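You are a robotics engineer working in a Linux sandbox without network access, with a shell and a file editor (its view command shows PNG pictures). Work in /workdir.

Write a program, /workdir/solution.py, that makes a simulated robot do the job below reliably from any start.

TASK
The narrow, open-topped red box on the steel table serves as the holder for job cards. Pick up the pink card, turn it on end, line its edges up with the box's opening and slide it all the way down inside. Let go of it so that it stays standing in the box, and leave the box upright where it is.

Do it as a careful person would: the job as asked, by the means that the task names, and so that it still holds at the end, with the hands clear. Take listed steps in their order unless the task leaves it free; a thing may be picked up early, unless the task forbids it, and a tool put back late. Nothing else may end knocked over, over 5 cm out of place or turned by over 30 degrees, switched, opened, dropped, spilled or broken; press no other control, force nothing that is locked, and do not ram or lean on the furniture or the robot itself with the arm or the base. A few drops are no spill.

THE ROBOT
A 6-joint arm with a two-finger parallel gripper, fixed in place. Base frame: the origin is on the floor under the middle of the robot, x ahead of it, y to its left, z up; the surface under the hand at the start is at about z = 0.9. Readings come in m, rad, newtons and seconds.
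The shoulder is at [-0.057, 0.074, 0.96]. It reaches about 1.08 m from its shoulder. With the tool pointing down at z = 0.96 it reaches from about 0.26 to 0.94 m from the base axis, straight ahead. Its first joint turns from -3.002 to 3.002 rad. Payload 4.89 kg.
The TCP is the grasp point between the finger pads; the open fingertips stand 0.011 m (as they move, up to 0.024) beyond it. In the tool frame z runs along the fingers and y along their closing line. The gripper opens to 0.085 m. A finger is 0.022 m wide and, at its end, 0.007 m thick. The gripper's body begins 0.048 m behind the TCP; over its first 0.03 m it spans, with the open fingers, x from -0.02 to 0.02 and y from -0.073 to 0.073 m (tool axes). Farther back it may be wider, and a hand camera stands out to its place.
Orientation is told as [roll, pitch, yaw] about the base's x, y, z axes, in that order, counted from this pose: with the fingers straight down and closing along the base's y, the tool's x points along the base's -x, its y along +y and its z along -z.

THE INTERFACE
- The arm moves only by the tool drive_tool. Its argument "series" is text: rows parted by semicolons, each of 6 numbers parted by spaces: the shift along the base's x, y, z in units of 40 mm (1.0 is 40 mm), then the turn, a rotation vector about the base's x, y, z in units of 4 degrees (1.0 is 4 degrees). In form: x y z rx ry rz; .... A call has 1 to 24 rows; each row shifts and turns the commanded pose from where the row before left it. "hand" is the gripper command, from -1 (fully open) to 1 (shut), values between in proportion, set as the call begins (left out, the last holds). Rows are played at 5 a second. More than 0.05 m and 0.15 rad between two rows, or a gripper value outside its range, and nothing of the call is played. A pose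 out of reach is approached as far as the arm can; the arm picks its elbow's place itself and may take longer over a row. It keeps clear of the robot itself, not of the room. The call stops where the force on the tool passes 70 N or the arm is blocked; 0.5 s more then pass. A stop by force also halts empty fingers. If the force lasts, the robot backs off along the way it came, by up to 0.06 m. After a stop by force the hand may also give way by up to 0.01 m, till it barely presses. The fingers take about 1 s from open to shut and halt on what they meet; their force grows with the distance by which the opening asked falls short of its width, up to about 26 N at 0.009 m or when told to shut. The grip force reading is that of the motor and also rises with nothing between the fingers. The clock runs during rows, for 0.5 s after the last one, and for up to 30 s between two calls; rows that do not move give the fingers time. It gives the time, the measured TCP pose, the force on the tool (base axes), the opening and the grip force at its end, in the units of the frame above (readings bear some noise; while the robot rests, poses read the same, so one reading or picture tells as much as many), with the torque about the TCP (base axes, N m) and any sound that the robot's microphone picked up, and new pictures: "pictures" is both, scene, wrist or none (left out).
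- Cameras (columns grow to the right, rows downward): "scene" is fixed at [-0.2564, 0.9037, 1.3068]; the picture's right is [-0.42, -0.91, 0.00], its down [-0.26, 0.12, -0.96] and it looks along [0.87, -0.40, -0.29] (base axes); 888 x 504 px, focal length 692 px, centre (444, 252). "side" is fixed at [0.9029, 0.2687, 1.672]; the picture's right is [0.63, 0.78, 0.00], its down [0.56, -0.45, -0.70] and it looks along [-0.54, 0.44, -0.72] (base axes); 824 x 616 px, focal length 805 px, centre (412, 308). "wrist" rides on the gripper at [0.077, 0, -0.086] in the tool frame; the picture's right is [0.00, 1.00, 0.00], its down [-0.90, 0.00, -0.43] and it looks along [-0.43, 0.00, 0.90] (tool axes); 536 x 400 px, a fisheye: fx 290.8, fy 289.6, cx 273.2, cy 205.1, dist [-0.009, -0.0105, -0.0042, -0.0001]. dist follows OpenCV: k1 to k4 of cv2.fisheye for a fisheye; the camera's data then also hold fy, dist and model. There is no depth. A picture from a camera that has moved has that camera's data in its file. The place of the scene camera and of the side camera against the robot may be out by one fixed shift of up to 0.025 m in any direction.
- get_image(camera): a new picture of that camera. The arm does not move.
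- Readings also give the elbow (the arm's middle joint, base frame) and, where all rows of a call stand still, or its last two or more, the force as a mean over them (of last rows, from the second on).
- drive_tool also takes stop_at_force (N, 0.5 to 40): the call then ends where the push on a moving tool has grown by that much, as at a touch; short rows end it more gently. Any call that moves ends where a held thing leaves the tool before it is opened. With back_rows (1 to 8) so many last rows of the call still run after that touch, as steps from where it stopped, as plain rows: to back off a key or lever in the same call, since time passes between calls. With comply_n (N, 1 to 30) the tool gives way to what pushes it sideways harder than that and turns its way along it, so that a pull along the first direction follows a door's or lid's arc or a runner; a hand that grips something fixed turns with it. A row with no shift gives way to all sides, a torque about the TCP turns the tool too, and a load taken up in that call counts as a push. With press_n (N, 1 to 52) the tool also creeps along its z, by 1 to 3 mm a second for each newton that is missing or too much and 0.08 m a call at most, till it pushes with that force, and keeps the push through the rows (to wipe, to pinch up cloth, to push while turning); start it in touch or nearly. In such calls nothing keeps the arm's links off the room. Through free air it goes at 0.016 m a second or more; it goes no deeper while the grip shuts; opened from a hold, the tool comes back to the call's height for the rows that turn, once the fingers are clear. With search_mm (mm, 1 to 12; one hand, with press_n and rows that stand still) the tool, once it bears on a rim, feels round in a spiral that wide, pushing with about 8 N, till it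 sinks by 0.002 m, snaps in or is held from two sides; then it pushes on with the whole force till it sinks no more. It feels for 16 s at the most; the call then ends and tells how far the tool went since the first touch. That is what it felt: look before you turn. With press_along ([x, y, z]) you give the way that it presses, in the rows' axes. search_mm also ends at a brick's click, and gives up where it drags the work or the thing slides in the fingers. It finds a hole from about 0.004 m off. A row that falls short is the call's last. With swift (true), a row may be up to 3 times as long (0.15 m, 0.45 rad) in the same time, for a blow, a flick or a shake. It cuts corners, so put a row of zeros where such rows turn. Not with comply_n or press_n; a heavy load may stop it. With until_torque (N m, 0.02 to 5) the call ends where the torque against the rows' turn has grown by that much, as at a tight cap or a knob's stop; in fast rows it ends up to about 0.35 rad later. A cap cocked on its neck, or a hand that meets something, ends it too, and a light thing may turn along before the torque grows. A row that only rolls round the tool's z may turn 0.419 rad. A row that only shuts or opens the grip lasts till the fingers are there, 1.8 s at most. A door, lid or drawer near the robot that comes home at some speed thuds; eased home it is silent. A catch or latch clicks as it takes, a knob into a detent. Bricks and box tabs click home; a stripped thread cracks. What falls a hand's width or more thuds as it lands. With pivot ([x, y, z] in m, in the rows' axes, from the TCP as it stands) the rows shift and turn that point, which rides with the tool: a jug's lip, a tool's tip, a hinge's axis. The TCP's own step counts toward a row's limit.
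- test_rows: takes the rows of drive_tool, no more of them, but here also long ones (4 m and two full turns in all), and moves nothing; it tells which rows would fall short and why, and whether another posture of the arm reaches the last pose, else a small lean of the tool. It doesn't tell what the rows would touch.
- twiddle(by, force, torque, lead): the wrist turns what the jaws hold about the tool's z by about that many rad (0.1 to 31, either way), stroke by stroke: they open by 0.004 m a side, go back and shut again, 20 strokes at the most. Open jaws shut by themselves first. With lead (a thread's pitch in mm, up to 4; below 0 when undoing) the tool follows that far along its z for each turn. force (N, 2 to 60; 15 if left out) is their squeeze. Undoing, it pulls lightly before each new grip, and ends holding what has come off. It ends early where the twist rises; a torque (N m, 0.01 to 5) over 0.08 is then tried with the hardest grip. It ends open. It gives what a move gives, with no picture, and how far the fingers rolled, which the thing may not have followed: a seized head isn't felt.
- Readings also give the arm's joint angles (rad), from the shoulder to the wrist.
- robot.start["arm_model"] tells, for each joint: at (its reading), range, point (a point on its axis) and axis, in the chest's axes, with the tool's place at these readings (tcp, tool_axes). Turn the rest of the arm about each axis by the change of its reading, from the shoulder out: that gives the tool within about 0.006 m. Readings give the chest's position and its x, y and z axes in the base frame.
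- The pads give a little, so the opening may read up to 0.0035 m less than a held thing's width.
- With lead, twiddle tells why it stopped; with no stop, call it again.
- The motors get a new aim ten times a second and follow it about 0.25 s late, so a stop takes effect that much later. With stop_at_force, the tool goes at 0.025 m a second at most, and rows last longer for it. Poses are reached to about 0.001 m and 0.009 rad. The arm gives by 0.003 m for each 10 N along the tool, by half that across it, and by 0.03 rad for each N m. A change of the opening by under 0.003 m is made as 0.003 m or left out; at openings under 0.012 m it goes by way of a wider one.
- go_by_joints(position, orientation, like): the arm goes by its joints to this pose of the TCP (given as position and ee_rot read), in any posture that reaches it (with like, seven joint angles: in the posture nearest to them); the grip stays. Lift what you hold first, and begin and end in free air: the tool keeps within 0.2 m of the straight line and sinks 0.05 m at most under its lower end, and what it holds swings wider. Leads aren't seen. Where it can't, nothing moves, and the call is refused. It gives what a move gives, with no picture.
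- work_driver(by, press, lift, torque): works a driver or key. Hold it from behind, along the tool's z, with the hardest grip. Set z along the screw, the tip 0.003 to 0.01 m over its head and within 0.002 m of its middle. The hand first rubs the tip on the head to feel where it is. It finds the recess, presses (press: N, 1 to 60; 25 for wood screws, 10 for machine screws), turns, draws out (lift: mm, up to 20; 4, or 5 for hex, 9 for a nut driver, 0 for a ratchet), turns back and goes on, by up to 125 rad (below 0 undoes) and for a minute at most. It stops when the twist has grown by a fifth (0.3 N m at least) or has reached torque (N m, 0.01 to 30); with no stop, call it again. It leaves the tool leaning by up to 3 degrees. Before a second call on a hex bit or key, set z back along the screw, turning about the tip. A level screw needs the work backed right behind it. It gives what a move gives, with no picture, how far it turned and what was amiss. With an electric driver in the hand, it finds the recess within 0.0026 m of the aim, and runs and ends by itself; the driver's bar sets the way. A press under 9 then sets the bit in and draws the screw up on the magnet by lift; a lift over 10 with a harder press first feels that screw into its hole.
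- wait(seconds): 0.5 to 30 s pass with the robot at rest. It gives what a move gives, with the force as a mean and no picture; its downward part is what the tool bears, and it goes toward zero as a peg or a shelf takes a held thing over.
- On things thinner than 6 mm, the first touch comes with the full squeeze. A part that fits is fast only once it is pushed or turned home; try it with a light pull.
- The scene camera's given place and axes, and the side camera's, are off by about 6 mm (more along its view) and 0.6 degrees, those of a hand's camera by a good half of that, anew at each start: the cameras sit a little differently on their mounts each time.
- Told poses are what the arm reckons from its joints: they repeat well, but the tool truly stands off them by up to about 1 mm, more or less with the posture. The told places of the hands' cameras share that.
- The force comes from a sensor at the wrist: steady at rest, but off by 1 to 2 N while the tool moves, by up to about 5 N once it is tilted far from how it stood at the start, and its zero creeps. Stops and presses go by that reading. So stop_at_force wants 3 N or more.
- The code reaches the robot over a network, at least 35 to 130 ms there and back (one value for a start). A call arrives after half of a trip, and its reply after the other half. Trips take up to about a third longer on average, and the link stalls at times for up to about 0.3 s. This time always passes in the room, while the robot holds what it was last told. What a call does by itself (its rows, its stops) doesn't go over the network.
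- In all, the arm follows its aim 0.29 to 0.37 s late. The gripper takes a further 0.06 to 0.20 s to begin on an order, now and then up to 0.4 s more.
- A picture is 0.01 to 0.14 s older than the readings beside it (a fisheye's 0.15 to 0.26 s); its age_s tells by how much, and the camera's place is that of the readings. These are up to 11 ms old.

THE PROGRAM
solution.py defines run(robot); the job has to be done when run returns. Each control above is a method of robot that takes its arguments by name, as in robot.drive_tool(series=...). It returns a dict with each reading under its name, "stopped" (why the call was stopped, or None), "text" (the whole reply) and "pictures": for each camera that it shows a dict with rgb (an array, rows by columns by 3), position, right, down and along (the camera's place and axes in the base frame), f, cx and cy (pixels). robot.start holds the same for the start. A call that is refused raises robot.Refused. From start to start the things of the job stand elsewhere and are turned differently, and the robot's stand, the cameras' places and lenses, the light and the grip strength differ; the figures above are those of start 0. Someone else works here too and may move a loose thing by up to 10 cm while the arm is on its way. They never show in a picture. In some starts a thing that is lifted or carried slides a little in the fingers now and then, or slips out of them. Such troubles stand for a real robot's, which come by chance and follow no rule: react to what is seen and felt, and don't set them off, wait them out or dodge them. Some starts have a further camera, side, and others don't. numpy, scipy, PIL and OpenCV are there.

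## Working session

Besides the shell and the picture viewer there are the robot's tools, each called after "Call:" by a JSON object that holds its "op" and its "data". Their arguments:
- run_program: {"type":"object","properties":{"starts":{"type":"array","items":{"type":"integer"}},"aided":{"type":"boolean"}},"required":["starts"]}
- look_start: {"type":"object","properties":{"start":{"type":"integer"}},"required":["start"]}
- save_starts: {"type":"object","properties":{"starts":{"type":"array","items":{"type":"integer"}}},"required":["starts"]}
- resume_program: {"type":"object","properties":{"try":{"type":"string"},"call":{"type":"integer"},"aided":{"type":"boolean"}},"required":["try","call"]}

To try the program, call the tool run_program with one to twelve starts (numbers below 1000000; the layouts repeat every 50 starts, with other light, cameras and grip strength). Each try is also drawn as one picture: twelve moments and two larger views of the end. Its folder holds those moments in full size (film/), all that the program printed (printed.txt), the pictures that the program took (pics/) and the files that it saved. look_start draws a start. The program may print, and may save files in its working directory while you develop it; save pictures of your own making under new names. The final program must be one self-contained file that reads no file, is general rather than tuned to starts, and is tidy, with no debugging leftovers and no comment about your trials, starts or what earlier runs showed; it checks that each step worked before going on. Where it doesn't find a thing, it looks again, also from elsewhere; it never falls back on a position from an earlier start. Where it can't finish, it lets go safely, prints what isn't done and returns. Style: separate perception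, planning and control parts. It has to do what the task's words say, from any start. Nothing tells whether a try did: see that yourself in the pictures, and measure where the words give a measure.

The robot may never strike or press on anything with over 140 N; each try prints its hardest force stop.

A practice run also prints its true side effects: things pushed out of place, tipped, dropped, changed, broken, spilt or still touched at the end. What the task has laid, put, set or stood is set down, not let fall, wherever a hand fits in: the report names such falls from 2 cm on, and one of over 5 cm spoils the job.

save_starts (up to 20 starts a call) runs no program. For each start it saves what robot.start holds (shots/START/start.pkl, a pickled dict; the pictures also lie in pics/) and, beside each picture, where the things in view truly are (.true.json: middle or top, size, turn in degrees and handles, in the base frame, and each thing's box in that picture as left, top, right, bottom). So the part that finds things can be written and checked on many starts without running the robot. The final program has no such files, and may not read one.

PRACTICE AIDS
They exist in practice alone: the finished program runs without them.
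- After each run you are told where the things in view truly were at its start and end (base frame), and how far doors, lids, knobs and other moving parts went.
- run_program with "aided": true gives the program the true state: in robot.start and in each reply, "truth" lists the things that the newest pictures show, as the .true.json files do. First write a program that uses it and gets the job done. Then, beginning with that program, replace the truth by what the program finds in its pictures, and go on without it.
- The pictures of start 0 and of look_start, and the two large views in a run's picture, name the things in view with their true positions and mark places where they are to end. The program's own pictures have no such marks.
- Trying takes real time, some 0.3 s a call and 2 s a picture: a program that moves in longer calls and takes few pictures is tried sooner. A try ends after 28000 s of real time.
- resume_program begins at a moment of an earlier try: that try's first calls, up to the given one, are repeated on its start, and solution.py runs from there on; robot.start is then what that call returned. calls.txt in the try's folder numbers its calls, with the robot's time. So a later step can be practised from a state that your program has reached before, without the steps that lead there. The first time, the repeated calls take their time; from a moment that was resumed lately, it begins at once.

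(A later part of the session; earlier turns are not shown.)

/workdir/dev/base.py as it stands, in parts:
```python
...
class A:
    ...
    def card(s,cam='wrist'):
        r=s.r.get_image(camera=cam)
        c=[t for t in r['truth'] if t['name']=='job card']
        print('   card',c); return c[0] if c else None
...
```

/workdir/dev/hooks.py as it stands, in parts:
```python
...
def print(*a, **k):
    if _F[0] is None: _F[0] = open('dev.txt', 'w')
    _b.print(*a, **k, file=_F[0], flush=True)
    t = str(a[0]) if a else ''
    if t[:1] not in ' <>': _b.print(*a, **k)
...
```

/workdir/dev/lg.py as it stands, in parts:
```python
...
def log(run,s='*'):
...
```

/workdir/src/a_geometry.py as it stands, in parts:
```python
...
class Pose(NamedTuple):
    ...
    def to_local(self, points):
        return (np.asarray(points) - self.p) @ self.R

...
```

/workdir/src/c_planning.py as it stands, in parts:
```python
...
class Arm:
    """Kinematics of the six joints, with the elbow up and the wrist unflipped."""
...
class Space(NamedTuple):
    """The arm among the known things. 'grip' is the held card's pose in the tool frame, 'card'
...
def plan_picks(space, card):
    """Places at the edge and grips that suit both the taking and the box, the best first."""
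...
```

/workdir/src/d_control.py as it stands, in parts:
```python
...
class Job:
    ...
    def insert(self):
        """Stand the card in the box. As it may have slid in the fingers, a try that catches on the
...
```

```bash
cd /workdir && grep -E "plan_approach|TRUE|cpu" runs/038_start35/dev.txt | cut -c1-210 | head -24; echo; grep -E "plan_approach|TRUE|Setback|inspect_box cpu" runs/038_start38/dev.txt | cut -c1-210 | head -90; cat dev/t_cl.py
```

```text
      TRUE job card [0.7   0.46  0.901] yaw 176.0 tilt 0 [0.9, 0.902] 
      TRUE tea box [0.482 0.523 0.903] yaw 60.0 tilt None None 
<<<< spot_things cpu 2.3 | card err -14.1 -24.0 mm -0.3 deg | box err -6.8 -15.5 mm 0.0 deg | edge -  | werr [0. 0.]
<<<< survey cpu 2.0 | card err 0.7 -0.7 mm -0.1 deg | box err -6.8 -15.5 mm 0.0 deg | edge 0.3800 5.00 depth 0.3581 | werr [-0.9359 -0.3425]
<<<< measure_box cpu 0.4 | card err 0.7 -0.7 mm -0.1 deg | box err -2.5 -2.5 mm 0.2 deg | edge 0.3800 5.00 depth 0.3581 | werr [-0.9359 -0.3425]
    plan_approach pick c3.70 y-0.23 yaw5 sl42 s-1 slide cost 98.30 hold 180 (0.701 0.459 -4) (0.713 0.320 -4) (0.416 0.294 -4) (0.461 -0.224 5) (0.417 -0.228 5)
<<<<< measure_edge cpu 0.4 | card err 0.7 -0.7 mm -0.1 deg | box err -2.5 -2.5 mm 0.2 deg | edge 0.3489 2.57 depth 0.3718 | werr [-0.9359 -0.3425]
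    plan_approach pick c3.78 y-0.22 yaw3 sl42 s-1 slide cost 90.53 hold 180 (0.701 0.459 176) (0.707 0.319 176) (0.396 0.305 3) (0.419 -0.214 3) (0.375 -0.216 3)
<<<<<< card_stayed cpu 0.0 | card err -0.6 0.3 mm -0.0 deg | box err -2.5 -2.5 mm 0.2 deg | edge 0.3489 2.57 depth 0.3705 | werr [-0.9359 -0.3425]
<<<<<< card_stayed cpu 0.0 | card err -0.9 0.7 mm -0.1 deg | box err -2.5 -2.5 mm 0.2 deg | edge 0.3489 2.57 depth 0.3702 | werr [-0.9359 -0.3425]
      TRUE job card [0.709 0.329 0.901] yaw 177.0 tilt 0 [0.9, 0.902] 
<<<<<< drag cpu 0.0 | card err -2.5 -7.5 mm -0.9 deg | box err -2.5 -2.5 mm 0.2 deg | edge 0.3489 2.57 depth 0.3714 | werr [-0.9359 -0.3425]
      TRUE job card [0.709 0.328 0.901] yaw 177.0 tilt 0 [0.9, 0.902] 
<<<<<< card_stayed cpu 0.0 | card err -1.8 0.8 mm -0.3 deg | box err -2.5 -2.5 mm 0.2 deg | edge 0.3489 2.57 depth 0.3724 | werr [-0.9359 -0.3425]
      TRUE job card [0.595 0.319 0.901] yaw 114.0 tilt 0 [0.9, 0.902] 
      TRUE job card [0.475 0.309 0.901] yaw 50.0 tilt 0 [0.9, 0.902] 
      TRUE job card [0.395 0.305 0.901] yaw 6.0 tilt 0 [0.9, 0.902] 
<<<<<< drag cpu 0.0 | card err 0.8 -0.5 mm -3.2 deg | box err -2.5 -2.5 mm 0.2 deg | edge 0.3489 2.57 depth 0.0603 | werr [-0.9359 -0.3425]
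<<<<<< card_stayed cpu 0.0 | card err 0.7 -1.1 mm -0.2 deg | box err -2.5 -2.5 mm 0.2 deg | edge 0.3489 2.57 depth 0.0601 | werr [-0.9359 -0.3425]
      TRUE job card [0.404 0.116 0.901] yaw 4.0 tilt 0 [0.9, 0.902] 
      TRUE job card [ 0.413 -0.076  0.901] yaw 3.0 tilt 0 [0.9, 0.902] 
      TRUE job card [ 0.42  -0.213  0.901] yaw 3.0 tilt 0 [0.9, 0.902] 
<<<<<< drag cpu 0.1 | card err 0.2 -1.7 mm -0.4 deg | box err -2.5 -2.5 mm 0.2 deg | edge 0.3489 2.57 depth 0.0612 | werr [-0.9359 -0.3425]
<<<<<< card_stayed cpu 0.0 | card err 0.6 -0.5 mm -0.1 deg | box err -2.5 -2.5 mm 0.2 deg | edge 0.3489 2.57 depth 0.0617 | werr [-0.9359 -0.3425]

      TRUE job card [0.51  0.388 0.901] yaw 92.0 tilt 0 [0.9, 0.902] 
      TRUE tea box [0.35  0.418 0.903] yaw 144.0 tilt None None 
    plan_approach pick c4.09 y-0.28 yaw2 sl42 s-1 slide cost 12.05 hold 180 (0.509 0.388 92) (0.514 0.248 92) (0.357 0.243 2) (0.375 -0.277 2) (0.331 -0.278 2)
    plan_approach pick c4.08 y-0.22 yaw6 sl42 s-1 slide cost 8.40 hold 180 (0.509 0.388 92) (0.514 0.248 92) (0.356 0.243 92) (0.373 -0.217 6) (0.329 -0.219 6)
      TRUE job card [0.515 0.249 0.901] yaw 92.0 tilt 0 [0.9, 0.902] 
      TRUE job card [0.363 0.241 0.901] yaw 92.0 tilt 0 [0.9, 0.902] 
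      TRUE job card [0.364 0.058 0.901] yaw 58.0 tilt 0 [0.9, 0.902] 
      TRUE job card [ 0.368 -0.115  0.901] yaw 25.0 tilt 0 [0.9, 0.902] 
      TRUE job card [ 0.368 -0.207  0.901] yaw 4.0 tilt 0 [0.9, 0.902] 
      TRUE job card [ 0.368 -0.208  0.901] yaw 4.0 tilt 0 [0.9, 0.902] 
    plan_approach pick c2.89 y-0.27 yaw2 sl42 s-1 slide cost 1.81 hold 180 (0.367 -0.208 4) (0.375 -0.278 3) (0.375 -0.278 3) (0.375 -0.268 2) (0.331 -0.270 2)
      TRUE job card [ 0.368 -0.209  0.901] yaw 5.0 tilt 0 [0.9, 0.902] 
      TRUE job card [ 0.368 -0.209  0.901] yaw 4.0 tilt 0 [0.9, 0.902] 
      TRUE job card [ 0.369 -0.267  0.901] yaw -3.0 tilt 0 [0.9, 0.902] 
      TRUE job card [ 0.369 -0.268  0.901] yaw -3.0 tilt 0 [0.9, 0.902] 
      TRUE job card [ 0.368 -0.269  0.901] yaw -2.0 tilt 0 [0.9, 0.902] 
    plan_approach pick c2.77 y-0.27 yaw2 sl42 s-1 slide cost 0.32 hold 180 (0.367 -0.269 -2) (0.375 -0.269 -0) (0.375 -0.269 -0) (0.375 -0.269 2) (0.331 -0.270 2)
      TRUE job card [ 0.369 -0.268  0.901] yaw -3.0 tilt 0 [0.9, 0.902] 
      TRUE job card [ 0.332 -0.27   0.901] yaw 3.0 tilt 0 [0.9, 0.902] 
      TRUE job card [ 0.331 -0.269  0.901] yaw 3.0 tilt 0 [0.9, 0.902] 
      TRUE job card [ 0.331 -0.269  0.902] yaw 3.0 tilt 0 [0.9, 0.903] 
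      TRUE job card [ 0.333 -0.268  0.978] yaw 3.0 tilt 0 [0.976, 0.979] INHAND [ 2.1 -0.2  0.1] ext 0.002
      TRUE job card [ 0.333 -0.269  0.978] yaw 3.0 tilt 0 [0.976, 0.979] 
      TRUE job card [0.459 0.043 0.995] yaw 84.0 tilt 46 [0.941, 1.048] INHAND [1.5 0.1 0. ] ext 0.106
      TRUE job card [0.483 0.344 1.067] yaw 0.0 tilt 102 [1.001, 1.132] INHAND [16.7 -6.9 -0.1] ext 0.127
      TRUE job card [0.295 0.445 1.055] yaw -13.0 tilt 93 [0.988, 1.123] INHAND [17.2 -6.5 -0.4] ext 0.127
      TRUE job card [0.353 0.409 1.055] yaw -12.0 tilt 93 [0.987, 1.123] INHAND [17.  -6.8 -0.7] ext 0.127
      TRUE job card [0.346 0.401 0.97 ] yaw -16.0 tilt 92 [0.903, 1.037] INHAND [21.6 -5.6 -0.9] ext 0.127
      TRUE job card [0.353 0.409 1.05 ] yaw -11.0 tilt 93 [0.984, 1.117] INHAND [21.3 -5.8 -1.3] ext 0.127
      TRUE job card [0.292 0.445 1.044] yaw -36.0 tilt 90 [0.978, 1.111] INHAND [28.7 -4.  -3.1] ext 0.127
      TRUE job card [0.292 0.445 1.044] yaw -39.0 tilt 90 [0.978, 1.111] INHAND [28.7 -3.6 -3.1] ext 0.127
      TRUE job card [0.292 0.445 1.044] yaw -40.0 tilt 90 [0.978, 1.111] 
      TRUE job card [0.348 0.409 1.044] yaw -41.0 tilt 90 [0.978, 1.11] INHAND [28.6 -3.3 -3.5] ext 0.127
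      TRUE job card [0.33  0.412 0.969] yaw -32.0 tilt 90 [0.903, 1.035] INHAND [28.5 -3.9 -3.5] ext 0.127
      TRUE job card [0.335 0.42  1.044] yaw -40.0 tilt 90 [0.978, 1.11] INHAND [28.4 -3.9 -3.4] ext 0.127
      TRUE job card [0.335 0.42  1.044] yaw -41.0 tilt 90 [0.978, 1.109] 
      TRUE job card [0.291 0.445 1.044] yaw -47.0 tilt 89 [0.978, 1.109] INHAND [28.4 -3.1 -3.8] ext 0.127
      TRUE job card [0.291 0.445 1.044] yaw -48.0 tilt 89 [0.978, 1.109] INHAND [28.3 -2.9 -4.1] ext 0.127
      TRUE job card [0.347 0.41  1.043] yaw -59.0 tilt 89 [0.979, 1.107] INHAND [28.7 -0.9 -3.8] ext 0.127
      TRUE job card [0.356 0.392 0.967] yaw -44.0 tilt 90 [0.903, 1.032] INHAND [29.  -1.4 -3.4] ext 0.127
      TRUE job card [0.355 0.392 0.967] yaw -51.0 tilt 90 [0.903, 1.031] INHAND [28.6 -0.3 -3.8] ext 0.127
      TRUE job card [0.355 0.392 0.967] yaw -54.0 tilt 90 [0.903, 1.031] INHAND [28.9 -0.4 -3.9] ext 0.127
      TRUE job card [0.361 0.4   1.039] yaw -58.0 tilt 90 [0.975, 1.103] INHAND [32.9 -0.6 -4. ] ext 0.127
      TRUE job card [0.361 0.4   1.039] yaw -57.0 tilt 90 [0.975, 1.103] 
      TRUE job card [0.377 0.538 0.901] yaw 58.0 tilt 180 [0.9, 0.902] INHAND [185.6  19.6  86.6] ext 0.128
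      TRUE tea box [0.364 0.42  0.903] yaw 147.0 tilt None None 
Setback: a move was stopped (stopped in row 10: the held thing left the tool; the commanded pose is now the measured one).
<<< inspect_box cpu 1.5 | card - | box err -3.0 -1.0 mm 0.5 deg | edge 0.3044 2.11  | werr [-0.8075  3.9827]
    plan_approach pick c2.88 y0.83 yaw0 sl32 s-1 slide cost 12.77 hold 180 (0.375 0.537 57) (0.373 0.607 29) (0.342 0.606 29) (0.334 0.836 0) (0.290 0.834 0)
    plan_approach pick c2.89 y0.83 yaw0 sl32 s-1 slide cost 9.37 hold 180 (0.375 0.537 57) (0.372 0.607 29) (0.336 0.606 29) (0.327 0.835 0) (0.283 0.833 0)
      TRUE job card [0.373 0.606 0.901] yaw 29.0 tilt 180 [0.9, 0.902] 
      TRUE job card [0.338 0.606 0.901] yaw 30.0 tilt 180 [0.9, 0.902] 
      TRUE job card [0.338 0.606 0.901] yaw 29.0 tilt 180 [0.9, 0.902] 
      TRUE job card [0.328 0.788 0.901] yaw 7.0 tilt 180 [0.9, 0.902] 
      TRUE job card [0.326 0.833 0.901] yaw 1.0 tilt 180 [0.9, 0.902] 
      TRUE job card [0.283 0.838 0.901] yaw 1.0 tilt 180 [0.9, 0.902] 
      TRUE job card [0.282 0.837 0.901] yaw 1.0 tilt 180 [0.9, 0.903] 
      TRUE job card [0.282 0.837 0.903] yaw 1.0 tilt 180 [0.901, 0.904] 
      TRUE job card [0.282 0.837 0.977] yaw 1.0 tilt 180 [0.976, 0.979] INHAND [ 2.1 -1.8  0.1] ext 0.002
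      TRUE job card [0.48  0.677 1.015] yaw -28.0 tilt 123 [0.955, 1.074] INHAND [ 0.8 -1.4 -0.4] ext 0.119
      TRUE job card [0.523 0.648 0.901] yaw -63.0 tilt 180 [0.9, 0.902] INHAND [100.3 -41.8  65.1] ext 0.132
Setback: a move was stopped (stopped in row 7: the held thing left the tool; the commanded pose is now the measured one).
<<< inspect_box cpu 1.3 | card - | box err -0.8 -0.1 mm 0.1 deg | edge 0.3016 2.43  | werr [-0.8075  3.9827]
    plan_approach pick c2.97 y0.85 yaw-10 sl42 s-1 slide cost 4.10 hold 180 (0.521 0.647 -64) (0.518 0.717 -64) (0.332 0.709 -10) (0.326 0.849 -10) (0.282 0.847 -10)
      TRUE job card [0.52  0.716 0.901] yaw -63.0 tilt 180 [0.9, 0.902] 
      TRUE job card [0.334 0.713 0.901] yaw -10.0 tilt 180 [0.9, 0.902] 
      TRUE job card [0.333 0.713 0.901] yaw -10.0 tilt 180 [0.9, 0.902] 
      TRUE job card [0.325 0.844 0.901] yaw -9.0 tilt 180 [0.9, 0.902] 
      TRUE job card [0.284 0.849 0.901] yaw -9.0 tilt 180 [0.9, 0.902] 
      TRUE job card [0.282 0.849 0.901] yaw -9.0 tilt 180 [0.9, 0.903] 
      TRUE job card [0.282 0.849 0.902] yaw -9.0 tilt 180 [0.901, 0.904] 
      TRUE job card [0.282 0.849 0.979] yaw -9.0 tilt 180 [0.977, 0.98] INHAND [ 0.9 -1.9 -0.5] ext 0.002
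      TRUE job card [0.486 0.666 1.007] yaw -51.0 tilt 126 [0.954, 1.06] INHAND [ 0.6 -1.8  0.1] ext 0.105
      TRUE job card [0.299 0.447 1.065] yaw 47.0 tilt 86 [1.001, 1.129] INHAND [ 6.8 -1.3 -0.3] ext 0.127
      TRUE job card [0.3   0.447 1.065] yaw 47.0 tilt 86 [1.001, 1.129] INHAND [ 6.9 -2.2  0.2] ext 0.127
      TRUE job card [0.299 0.447 1.065] yaw 47.0 tilt 86 [1.001, 1.129] 
      TRUE job card [0.361 0.415 1.06 ] yaw 39.0 tilt 86 [0.996, 1.124] INHAND [12.6 -2.4  0.6] ext 0.127
      TRUE job card [0.355 0.404 0.968] yaw 38.0 tilt 86 [0.903, 1.032] INHAND [12.4 -2.4  0.3] ext 0.127
      TRUE job card [0.355 0.404 0.967] yaw 39.0 tilt 86 [0.903, 1.032] INHAND [12.7 -2.3  0.5] ext 0.127
      TRUE job card [0.353 0.399 0.966] yaw 57.0 tilt 81 [0.903, 1.028] 
<<<< inspect_box cpu 1.2 | card err3 [-0.5  6.9 -0.1] tilt 76 | box err -0.8 -0.9 mm 0.1 deg | edge 0.3016 2.43 depth 0.0677 | werr [-0.8075  3.9827]
import sys,time; sys.path.insert(0,'/workdir/dev')
from lg import *
ims=[]
for run,s in eval(sys.argv[1]):
    L,_=log(run,s)
    es=[e for e in L if {'survey','measure_edge'}&set(e['step'])]
    tm=TableMap(es[0]['job']['card'].p)
    for a,b in zip(es,es[1:]):
        if b['step'][-1]=='second_view': tm.add([a['view'],b['view']],b['job']['card'])
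    m=np.clip(tm.matches/np.maximum(tm.count,1),0,1); im=np.repeat((255*m).astype(np.uint8)[...,None],3,-1); im[tm.count==0]=(0,0,120)
    im[...,1][tm.clutter>0.5]//=2; im[...,0][tm.clutter>0.5]=255
    tp=[e['T']['type plate'] for e in L if 'type plate' in e['T']]
    if tp:
        for p in rect(tpose(tp[0],0.9),np.array(tp[0]['size'])/2,5):
            q=(tm.patch.plane.to_local(p)+0.6)/0.002; cv2.circle(im,(int(q[0]),int(q[1])),1,(0,255,0),-1)
        print(tp[0]['size'])
    ims.append(im[100:500,100:500])
    if len(eval(sys.argv[1]))==1: ims+=[e['pic']['rgb'][:,68:468] for e in L if e['step'][-1]=='look' and 'look_at_card' in e['step']][:2]
save('/tmp/a.png',grid(ims,4))
```

View /workdir/runs/037_start35/film.png

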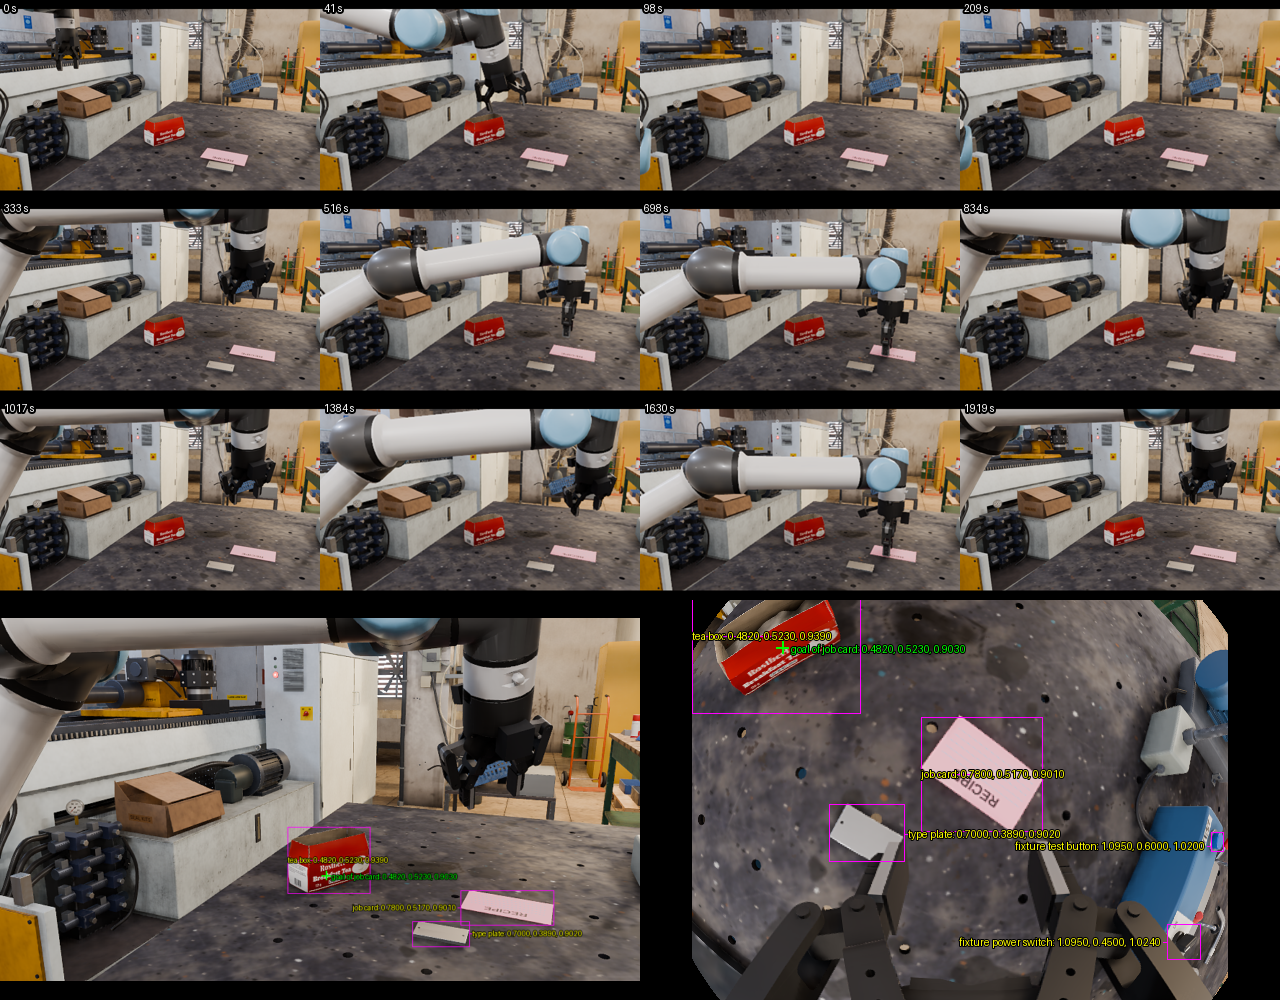

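```bash
cd /workdir && sed -n 20,175p runs/037_start35/calls.txt | awk '{printf "%s:%s:%s ", $1,$2,substr($4,1,5)}'; echo; echo; sed -n 20,140p runs/037_start38/calls.txt | awk '{printf "%s:%s:%s ", $1,$2,substr($4,1,5)}'; echo; cat dev/mock.py
```

```text
20:22.4:drive 21:23.5:wait 22:23.6:get_i 23:24.1:test_ 24:29.6:drive 25:32.9:drive 26:34.0:wait 27:34.1:get_i 28:35.2:wait 29:35.3:get_i 30:35.5:test_ 31:37.0:drive 32:38.1:wait 33:38.1:get_i 34:38.5:test_ 35:40.0:drive 36:41.1:wait 37:41.1:get_i 38:41.5:test_ 39:43.0:drive 40:44.1:wait 41:44.2:get_i 42:44.5:test_ 43:46.1:drive 44:47.1:wait 45:47.2:get_i 46:47.6:test_ 47:50.9:drive 48:52.0:wait 49:52.1:get_i 50:58.3:test_ 51:63.2:drive 52:64.3:wait 53:64.4:get_i 54:64.4:test_ 55:66.0:drive 56:67.0:wait 57:67.1:get_i 58:71.7:test_ 59:76.4:drive 60:77.5:wait 61:77.6:get_i 62:77.7:test_ 63:79.2:drive 64:80.3:wait 65:80.4:get_i 66:85.2:test_ 67:89.3:drive 68:90.4:wait 69:90.5:get_i 70:90.6:test_ 71:92.1:drive 72:93.2:wait 73:93.2:get_i 74:97.7:test_ 75:102.5:drive 76:103.6:wait 77:103.7:get_i 78:103.8:test_ 79:105.3:drive 80:106.3:wait 81:106.4:get_i 82:111.1:test_ 83:115.2:drive 84:116.3:wait 85:116.4:get_i 86:116.5:test_ 87:118.0:drive 88:119.1:wait 89:119.2:get_i 90:123.4:test_ 91:128.2:drive 92:129.2:wait 93:129.3:get_i 94:129.4:test_ 95:130.9:drive 96:132.0:wait 97:132.1:get_i 98:136.8:test_ 99:140.9:drive 100:142.0:wait 101:142.1:get_i 102:142.2:test_ 103:143.7:drive 104:144.8:wait 105:144.9:get_i 106:149.6:test_ 107:154.4:drive 108:155.4:wait 109:155.5:get_i 110:155.6:test_ 111:157.1:drive 112:158.2:wait 113:158.3:get_i 114:160.4:drive 115:161.5:wait 116:161.6:get_i 117:161.7:get_i 118:161.8:get_i 119:163.6:test_ 120:166.3:drive 121:167.4:wait 122:167.5:get_i 123:167.7:test_ 124:169.2:drive 125:170.2:wait 126:170.3:get_i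 127:170.7:test_ 128:172.6:drive 129:173.7:wait 130:173.7:get_i 131:179.1:test_ 132:183.0:drive 133:184.1:wait 134:184.2:get_i 135:184.2:test_ 136:185.8:drive 137:186.8:wait 138:186.9:get_i 139:191.7:test_ 140:196.4:drive 141:197.5:wait 142:197.5:get_i 143:197.6:test_ 144:199.1:drive 145:200.2:wait 146:200.3:get_i 147:205.3:test_ 148:209.4:drive 149:210.4:wait 150:210.5:get_i 151:210.6:test_ 152:212.1:drive 153:213.2:wait 154:213.3:get_i 155:218.1:test_ 156:222.8:drive 157:223.9:wait 158:224.0:get_i 159:224.1:test_ 160:225.6:drive 161:226.7:wait 162:226.9:get_i 163:231.9:test_ 164:236.0:drive 165:237.1:wait 166:237.2:get_i 167:237.3:test_ 168:238.8:drive 169:239.9:wait 170:239.9:get_i 171:247.2:drive 172:247.3:test_ 173:252.8:drive 174:254.6:drive 175:255.7:wait 

20:22.1:test_ 21:23.6:drive 22:24.6:wait 23:24.7:get_i 24:25.0:test_ 25:26.6:drive 26:27.6:wait 27:27.7:get_i 28:28.1:test_ 29:29.6:drive 30:30.6:wait 31:30.7:get_i 32:31.1:test_ 33:33.0:drive 34:34.1:wait 35:34.2:get_i 36:37.8:test_ 37:43.3:drive 38:44.4:wait 39:44.4:get_i 40:44.5:test_ 41:46.0:drive 42:47.2:wait 43:47.2:get_i 44:52.9:drive 45:53.0:test_ 46:58.4:drive 47:59.4:wait 48:59.5:get_i 49:60.8:drive 50:64.0:drive 51:65.9:drive 52:67.0:wait 53:67.0:get_i 54:69.0:drive 55:70.3:drive 56:70.4:test_ 57:74.3:drive 58:75.4:wait 59:75.4:get_i 60:75.6:test_ 61:77.1:drive 62:78.2:wait 63:78.2:get_i 64:83.2:drive 65:83.3:test_ 66:87.2:drive 67:88.3:wait 68:88.3:get_i 69:89.7:drive 70:92.7:drive 71:94.7:drive 72:95.7:wait 73:95.8:get_i 74:98.7:drive 75:99.8:wait 76:99.8:get_i 77:105.4:drive 78:107.1:drive 79:108.1:wait 80:108.2:get_i 81:113.9:drive 82:119.6:drive 83:122.9:drive 84:123.9:wait 85:124.0:get_i 86:126.1:drive 87:127.4:drive 88:128.7:drive 89:128.8:test_ 90:130.4:drive 91:131.4:wait 92:131.5:get_i 93:134.1:drive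 94:134.3:test_ 95:139.8:drive 96:142.3:drive 97:143.3:drive 98:145.0:drive 99:146.0:wait 100:146.1:get_i 101:146.2:get_i 102:146.2:get_i 103:147.1:test_ 104:152.8:drive 105:154.9:drive 106:155.9:wait 107:156.0:get_i 108:156.2:test_ 109:159.8:drive 110:160.8:wait 111:160.9:get_i 112:165.9:drive 113:165.9:test_ 114:169.9:drive 115:170.9:wait 116:171.0:get_i 117:172.3:drive 118:175.3:drive 119:177.2:drive 120:179.2:drive 121:180.5:drive 122:180.6:test_ 123:182.1:drive 124:183.2:wait 125:183.2:get_i 126:185.8:drive 127:186.0:test_ 128:191.6:drive 129:194.1:drive 130:195.0:drive 131:196.7:drive 132:197.8:wait 133:197.8:get_i 134:197.9:get_i 135:198.0:get_i 136:199.0:test_ 137:204.5:drive 138:206.7:drive 139:207.7:wait 140:207.8:get_i 
"""Kinematic mock of the whole job with true perception: finds planning dead ends."""
import sys,time,os; sys.path.insert(0,'/workdir/dev')
os.environ['OMP_NUM_THREADS']=os.environ['OPENBLAS_NUM_THREADS']='1'
args=sys.argv[1:]; sys.argv=sys.argv[:1]
from lg import *
import lib
DEP=[.2,.054,.181,.051,.245,.247,.33,.348,.053,.099,.255,.103,.178,.181,.071,.046,.123,.167,.124,.265,.288,.152,.227,.2,.03,.105,.145,.24,.085,.205]
def layout(s):
    d=start(s); T=truth(s); c=T['job card']; b=T.get('tea box')
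    card=Pose.flat(*c['centre'][:2],np.radians(c['yaw']),0.901)
    if b: box=Pose.flat(*b.get('top',b.get('centre'))[:2],np.radians(b['yaw']),0.9)
    else: box=max((x for k in ('scene','side') for x in spot_boxes(View(d['pictures'][k]))),key=lambda x:x[1])[0]
    yaw=np.radians(-42.3 if s==23 else 2.7); edge=Pose.flat(*(card.p-DEP[s]*turn(UP,yaw)[:,0])[:2],yaw,0.9)
    return d,card,box,edge
LAY={s:layout(s) for s in range(30)}
class W: pass
FACE=lattice(np.linspace(-1,1,9),np.linspace(-1,1,6),[0])*CARD_HALF
def free(card): return block_distance(card.to_base(FACE),W.box.shifted(0.03*UP),BOX_HALF).min()>0.002 and W.edge.to_local(card.p)[0]>0.02
class V:
    def __init__(s,pose): s.pose=pose
def sees(view,p,lim=0.62):
    l=view.pose.to_local(p); return np.hypot(l[0],l[1])<np.tan(lim)*l[2]
class TM:
    def __init__(s,m): s.ok=False
    def add(s,views,card): s.ok|=min(W.edge.to_local(v.pose.p)[0] for v in views)<0.2
    def rough_edge(s): return W.edge if s.ok else None
    def clutter_at(s,p): return np.zeros(p.shape[:-1])
class M(lib.Mover):
    def _play(s,rows,**o):
        for r in rows:
            new=Pose(s.tool.p+0.04*r[:3],turn(r[3:],np.radians(4))@s.tool.R)
            if 'press_n' in o and W.pressed:
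                W.card=new@s.tool.inverse()@W.card
            tip=new.p[2]+fingertip_reach(s.opening)*new.R[2,2]
            if 'stop_at_force' in o and s.opening==SLIDE_OPENING and tip<0.902+0.011*np.hypot(*new.R[:2,2]): W.pressed=True; return 'touch'
            if 'stop_at_force' in o and W.held is not None and (new@W.held).to_base(FACE)[:,2].min()<0.902 and r[2]<0: return 'touch'
            s.tool=new; W.rows+=1
            if W.held is not None and 'stop_at_force' not in o:
                W.card=new@W.held; W.carried+=1
                if W.carried==W.drop_at:
                    for _ in range(50):
                        c=Pose.flat(*(W.card.p[:2]+W.rng.normal(0,0.05,2)),W.rng.uniform(0,6.3),0.901)
                        if free(c): W.card,W.held,s.width=c,None,0.0; s._j(); return 'left'
        if 'hand' in o:
            s.width=s.opening
            if s.opening==0 and np.linalg.norm(W.card.p-s.tool.p)<0.07: W.held=s.tool.inverse()@W.card; s.width=0.0024
            elif W.held is not None: W.card=s.tool@W.held; W.held=None
        s._j()
    def _j(s):
        lw=s.arm.leeway; s.arm.leeway=lambda q:1; q=s.arm.solve(s.tool); del s.arm.leeway
        q[5]=s.joints[5]+wrap(q[5]-s.joints[5]) if False else q[5]; s.joints=q
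    def can_follow(s,p): return True
    def rest(s): pass
    def lift_off(s): W.pressed=False; super().lift_off()
class E(lib.Eyes):
    def wrist(s): return V(s.mover.tool@s.mount)
    def fixed(s): return [None]
def face(): return Sighting(Pose.flat(*W.card.p[:2],W.card.yaw,0.902),1,1,1)
lib.Mover,lib.Eyes,lib.TableMap=M,E,TM
lib.find_card=lambda v,pl,r: face() if W.card.p[2]<0.91 and (v is None or sees(v,W.card.p)) else None
lib.fit_card=lambda v,g: face()._replace(pose=face().pose.nearest_twin(g)) if np.linalg.norm(g.p-W.card.p)<0.02 and hidden_by_box(v.pose.p,W.box,W.card.to_base(FACE)).mean()<0.15 else None
lib.spot_boxes=lambda v:[(W.box,1)]
lib.mask_box=lambda v,b:None
lib.fit_edge=lambda v,g,c: W.edge@Pose.flat(0,W.edge.to_local(v[1].pose.p)[1],0)
lib.wrist_camera_error=lambda s:np.zeros(3)
lib.find_box=lambda v,n:W.box
lib.fit_box=lambda v,g,support:W.box
lib.refit_box=lambda v,g:W.box
lib.match_box=lambda v,n,r:(W.box,1)
lib.find_card_at_box=lambda v,b: W.card if np.linalg.norm(W.card.p-b.p)<0.15 else None
def trial(seed,verbose=False):
    s=seed%30; rng=W.rng=np.random.default_rng(seed)
    if s not in LAY: LAY[s]=layout(s)
    d,card,box,W.edge=LAY[s]; W.card,W.box=card,box
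    while seed>=30:
        W.box=Pose.flat(*(box.p[:2]+rng.uniform(-.06,.06,2)),rng.uniform(0,6.3),0.9)
        W.card=Pose.flat(*(card.p[:2]+rng.uniform(-.09,.09,2)),rng.uniform(0,6.3),0.901)
        if free(W.card) and np.linalg.norm(W.card.p-W.box.p)>0.16 and W.edge.to_local(W.box.p)[0]>0.08: break
    c0=W.card; W.held=None; W.pressed=False; W.rows=W.carried=0; W.drop_at=rng.integers(12,60) if seed>=30 else -1
    lib.ATTEMPTS=3; out=[]; lib.print=lambda t: out.append(t); t0=time.process_time()
    n=[0]; sl=lib.Job.slide
    def slide(self,plan):
        n[0]+=1
        if verbose: print('slide',self.pick and self.pick.card.p.round(2),[(*c.p[:2].round(3).tolist(),round(np.degrees(c.yaw))) for c in plan.cards],round(np.degrees(plan.hold.yaw)))
        return sl(self,plan)
    lib.Job.slide=slide
    lib.run(type('R',(),{'start':d,'Refused':KeyError})); lib.Job.slide=sl
    msgs=[m[9:45] for m in out[:-1] if 'left' not in m]
    bad=msgs or 'Not' in out[-1] or n[0]>4
    if bad or verbose: print(seed,'lay',s,out[-1][:8],'slides',n[0],'rows',W.rows,'cpu %.0f'%(time.process_time()-t0),{m:msgs.count(m) for m in msgs},'card',c0.p[:2].round(2),'now',W.card.p.round(2),'%.0f'%np.degrees(W.card.yaw),'box',W.box.p[:2].round(2),'%.0f'%np.degrees(W.box.yaw),'edge %.2f'%(W.edge.p@W.edge.R[:,0]),flush=True)
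    return bad
if __name__=='__main__':
    seeds=list(eval(args[0])); print(sum(bool(trial(k,len(args)>1)) for k in seeds),'noted of',len(seeds))
```

View /workdir/runs/037_start38/film.png

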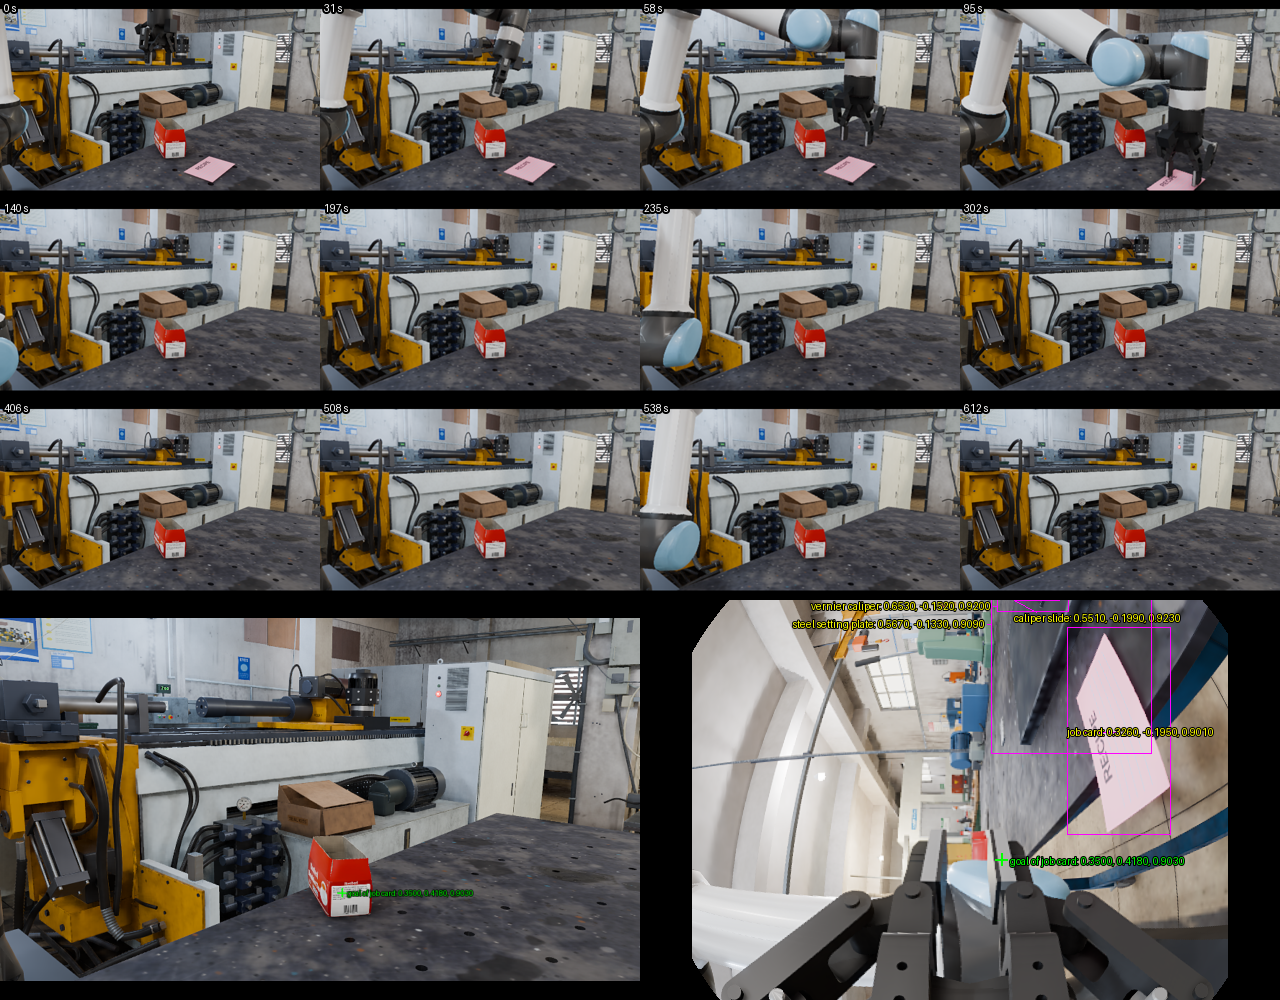

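Call:
{"op": "save_starts", "data": {"starts": [30,31,32,33,34,35,36,37,38,39]}}

```text
shots/30: start.pkl, pics/000_scene.true.json, pics/000_wrist.true.json, pics/000_side.true.json
shots/31: start.pkl, pics/000_scene.true.json, pics/000_wrist.true.json, pics/000_side.true.json
shots/32: start.pkl, pics/000_scene.true.json, pics/000_wrist.true.json, pics/000_side.true.json
shots/33: start.pkl, pics/000_scene.true.json, pics/000_wrist.true.json, pics/000_side.true.json
shots/34: start.pkl, pics/000_scene.true.json, pics/000_wrist.true.json, pics/000_side.true.json
shots/35: start.pkl, pics/000_scene.true.json, pics/000_wrist.true.json, pics/000_side.true.json
shots/36: start.pkl, pics/000_scene.true.json, pics/000_wrist.true.json, pics/000_side.true.json
shots/37: start.pkl, pics/000_scene.true.json, pics/000_wrist.true.json, pics/000_side.true.json
shots/38: start.pkl, pics/000_scene.true.json, pics/000_wrist.true.json, pics/000_side.true.json
shots/39: start.pkl, pics/000_scene.true.json, pics/000_wrist.true.json, pics/000_side.true.json
```

```bash
cd /workdir && cat dev/u.py | head -30; cat > /tmp/p.py <<'E'
import sys,time; sys.path.insert(0,'/workdir/dev')
from lg import *
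for s in (35,38):
    L,st=log(38,s); e=[e for e in L if 'slide' in e['step']][0]; j=e['job']
    sp=Space(Arm(st),0.085,j['edge'],j['box'],j['card']); t=time.process_time(); P=plan_picks(sp,j['card'])
    print(s,len(P),'%.1f'%(time.process_time()-t),sp.arm.base,sp.arm.limits.tolist())
    for side in (1,-1):
        b={}
        for p in P:
            if p.side==side: b.setdefault(round(p.card.p[1],2),(round(p.cost-2*abs(j['edge'].to_local(p.card.p)[1]-j['edge'].to_local(j['card'].p)[1]),1),round(np.degrees(p.slant))))
        print(side,' '.join('%.2f:%.1f/%d'%(k,*b[k]) for k in sorted(b)))
E
python /tmp/p.py; python dev/t_cl.py "[(38,35),(38,38)]"
```

```text
import numpy as np, cv2, json, pickle, glob
np.set_printoptions(precision=4,suppress=True,linewidth=160)
def load(png):
    d=json.load(open(png[:-4]+'.json')); d={k:(np.array(v) if isinstance(v,list) else v) for k,v in d.items()}
    d['rgb']=cv2.imread(png)[:,:,::-1].copy(); return d
def project(p,X):
    R=np.array([p['right'],p['down'],p['along']]); c=(np.asarray(X)-p['position'])@R.T
    if 'dist' in p:
        r=np.hypot(c[...,0],c[...,1])+1e-12; t=np.arctan2(r,c[...,2]); k=p['dist']
        td=t*(1+k[0]*t**2+k[1]*t**4+k[2]*t**6+k[3]*t**8); td=np.where(t>1.3,9,td)
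        return np.stack([p['cx']+p['f']*td*c[...,0]/r,p['cy']+p['fy']*td*c[...,1]/r],-1)
    z=np.where(c[...,2]>0.01,c[...,2],1e-6)
    return np.stack([p['cx']+p['f']*c[...,0]/z,p['cy']+p['f']*c[...,1]/z],-1)
def ortho(p,o,ex,ey,nx,ny):
    i,j=np.meshgrid(np.arange(nx)-(nx-1)/2,np.arange(ny)-(ny-1)/2)
    X=np.asarray(o)+i[...,None]*np.asarray(ex)+j[...,None]*np.asarray(ey)
    uv=project(p,X).astype(np.float32)
    return cv2.remap(p['rgb'],uv[...,0],uv[...,1],cv2.INTER_LINEAR)
def truth(s):
    T={}
    for f in glob.glob(f'/workdir/shots/{s}/pics/*.true.json'):
        for t in json.load(open(f))['things']: T[t['name']]=t
    return T
def start(s): return pickle.load(open(f'/workdir/shots/{s}/start.pkl','rb'))
def grid(ims,cols):
    H=max(i.shape[0] for i in ims);W=max(i.shape[1] for i in ims)
    rows=(len(ims)+cols-1)//cols
    S=np.zeros((rows*H,cols*W,3),np.uint8)
    for k,im in enumerate(ims): S[k//cols*H:k//cols*H+im.shape[0],k%cols*W:k%cols*W+im.shape[1]]=im
    return S
35 143 0.9 [0.0601 0.0001 0.96  ] [[-2.96706, 2.96706], [-1.65806, 1.95477], [0.03491, 2.86234], [-1.15192, 4.76475], [-2.96706, 2.96706], [-3.05433, 3.05433]]
1 0.41:4.0/62
-1 -0.46:2.6/42 -0.43:2.6/42 -0.40:2.5/42 -0.37:2.5/42 -0.34:2.5/42 -0.31:2.5/42 -0.28:2.5/42 -0.25:2.5/42 -0.22:2.5/42 -0.19:3.0/32 0.77:2.5/52 0.80:1.8/32 0.83:1.8/32 0.86:1.9/32 0.89:2.0/32 0.92:2.7/32
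38 157 0.9 [0.06   0.     0.9601] [[-2.96706, 2.96706], [-1.65806, 1.95477], [0.03491, 2.86234], [-1.15192, 4.76475], [-2.96706, 2.96706], [-3.05433, 3.05433]]
1 
-1 -0.52:2.9/42 -0.49:2.9/42 -0.46:2.8/42 -0.43:2.8/42 -0.40:2.8/42 -0.37:2.8/42 -0.34:2.8/42 -0.31:2.8/42 -0.28:2.8/42 -0.25:2.8/42 -0.22:2.9/42 0.83:2.3/32 0.86:2.4/32 0.89:2.4/32 0.92:3.0/32
[0.07, 0.04, 0.005]
[0.07, 0.04, 0.005]
```

View /tmp/a.png

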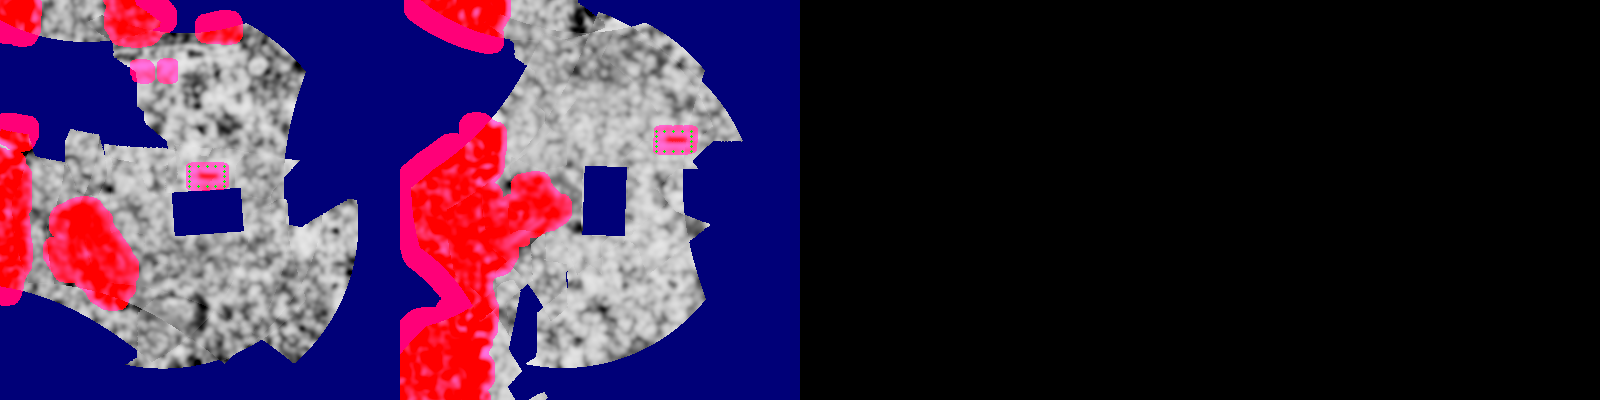

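```bash
cd /workdir && awk '$2>490 && $2<725' runs/037_start35/calls.txt | awk '{printf "%s:%.0f:%s ", $1,$2,substr($4,1,1)}'; echo; cat > solution.py <<'E'
import numpy as np
def run(robot):
    r = robot.wait(seconds=0.5); print(r['position'], r['ee_rot'], r['joint angles'])
    print(robot.test_rows(series=";".join(["0 0 -0.25 0 0 0"] * 7))['text'][:500])
    for dy in (-0.25, -0.5, -1.0):
        print(dy, str(robot.test_rows(series="0 %f 0 0 0 0;" % dy + ";".join(["0 0 -0.25 0 0 0"] * 7)).get('would fall short'))[:200])
E
```

```text
357:491:w 358:491:g 359:492:d 360:496:d 361:497:d 362:498:w 363:499:g 364:500:d 365:502:d 366:502:t 367:505:d 368:506:w 369:506:g 370:506:t 371:508:d 372:509:w 373:509:g 374:514:d 375:514:t 376:516:d 377:518:w 378:518:g 379:519:d 380:522:d 381:524:d 382:525:w 383:525:g 384:527:d 385:528:d 386:528:t 387:531:d 388:532:w 389:532:g 390:532:t 391:534:d 392:535:w 393:536:g 394:540:d 395:540:t 396:543:d 397:544:w 398:544:g 399:545:d 400:548:d 401:550:d 402:552:w 403:552:g 404:554:d 405:555:d 406:555:t 407:558:d 408:559:w 409:559:g 410:559:t 411:561:d 412:562:w 413:562:g 414:564:d 415:565:w 416:565:g 417:565:g 418:565:g 419:566:t 420:567:d 421:568:w 422:569:g 423:569:t 424:570:d 425:571:w 426:572:g 427:572:t 428:575:d 429:576:w 430:576:g 431:581:d 432:581:t 433:585:d 434:586:w 435:586:g 436:588:d 437:591:d 438:592:d 439:594:w 440:594:g 441:596:d 442:597:d 443:597:t 444:600:d 445:601:w 446:601:g 447:601:t 448:603:d 449:604:w 450:604:g 451:608:d 452:609:t 453:611:d 454:612:w 455:612:g 456:614:d 457:617:d 458:619:d 459:620:w 460:620:g 461:622:d 462:623:d 463:623:t 464:626:d 465:627:w 466:627:g 467:627:t 468:629:d 469:630:w 470:630:g 471:635:d 472:635:t 473:638:d 474:639:w 475:639:g 476:640:d 477:643:d 478:645:d 479:646:w 480:646:g 481:648:d 482:650:d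 483:650:t 484:652:d 485:654:w 486:654:g 487:654:t 488:655:d 489:656:w 490:656:g 491:661:d 492:661:t 493:664:d 494:665:w 495:665:g 496:666:d 497:669:d 498:671:d 499:672:w 500:672:g 501:674:d 502:676:d 503:676:t 504:679:d 505:680:w 506:680:g 507:680:t 508:682:d 509:682:w 510:683:g 511:687:d 512:688:t 513:690:d 514:691:w 515:691:g 516:693:d 517:696:d 518:698:d 519:699:w 520:699:g 521:701:d 522:702:d 523:702:t 524:705:d 525:706:w 526:706:g 527:706:t 528:708:d 529:709:w 530:709:g 531:714:d 532:714:t 533:716:d 534:718:w 535:718:g 536:719:d 537:722:d 538:724:d 539:725:w 540:725:g 
```

Call:
{"op": "resume_program", "data": {"try": "runs/037_start38", "call": 96}}

```text
start 38: the program ran to its end; ended at 144 s after 5 calls; force stops 0; side effects: none; picture: runs/040_start38/film.png
truly, at the start (base frame, m): job card middle [0.51, 0.388, 0.901], turned 92.0 degrees; tea box top [0.35, 0.418, 0.903], turned 144.0 degrees; tea box middle [0.35, 0.418, 0.939], turned 144.0 degrees
truly, at the end (base frame, m): job card middle [0.327, -0.194, 0.901], turned 2.0 degrees; tea box top [0.35, 0.418, 0.903], turned 144.0 degrees; caliper slide middle [0.551, -0.199, 0.923], slid to 0.0 (shut 0.0, open 0.14); steel setting plate middle [0.567, -0.133, 0.909], turned -4.0 degrees; vernier caliper middle [0.653, -0.152, 0.92], turned 29.0 degrees
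truly, parts that move: caliper slide slides from 0 (shut) to 140 (open) mm: 0 at the start, 0 to 0 on the way, 0 at the end
[0.2249, -0.2292, 0.9726] [-1.569, -0.002, 2.337] [-1.939, 0.278, 0.0, 2.149, 0.857, 1.134, 1.573]
would fall short: row 2, 3, 4, 5, 6, 7 (row 2: the arm would meet the robot's body; short by 0.01 m and 0.0 rad; another posture of the arm reaches the last pose)
-0.25 row 2, 3, 4, 5, 6, 7, 8 (row 2: the arm would meet the robot's body; short by 0.006 m and 0.0 rad; another posture of the arm reaches the last pose)
-0.5 row 1, 2, 3, 4, 5, 6, 7, 8 (row 1: the arm would meet the robot's body; short by 0.004 m and 0.0 rad; another posture of the arm reaches the last pose)
-1.0 row 1, 2, 3, 4, 5, 6, 7, 8 (row 1: the arm would meet the robot's body; short by 0.024 m and 0.0 rad; another posture of the arm reaches the last pose)
```

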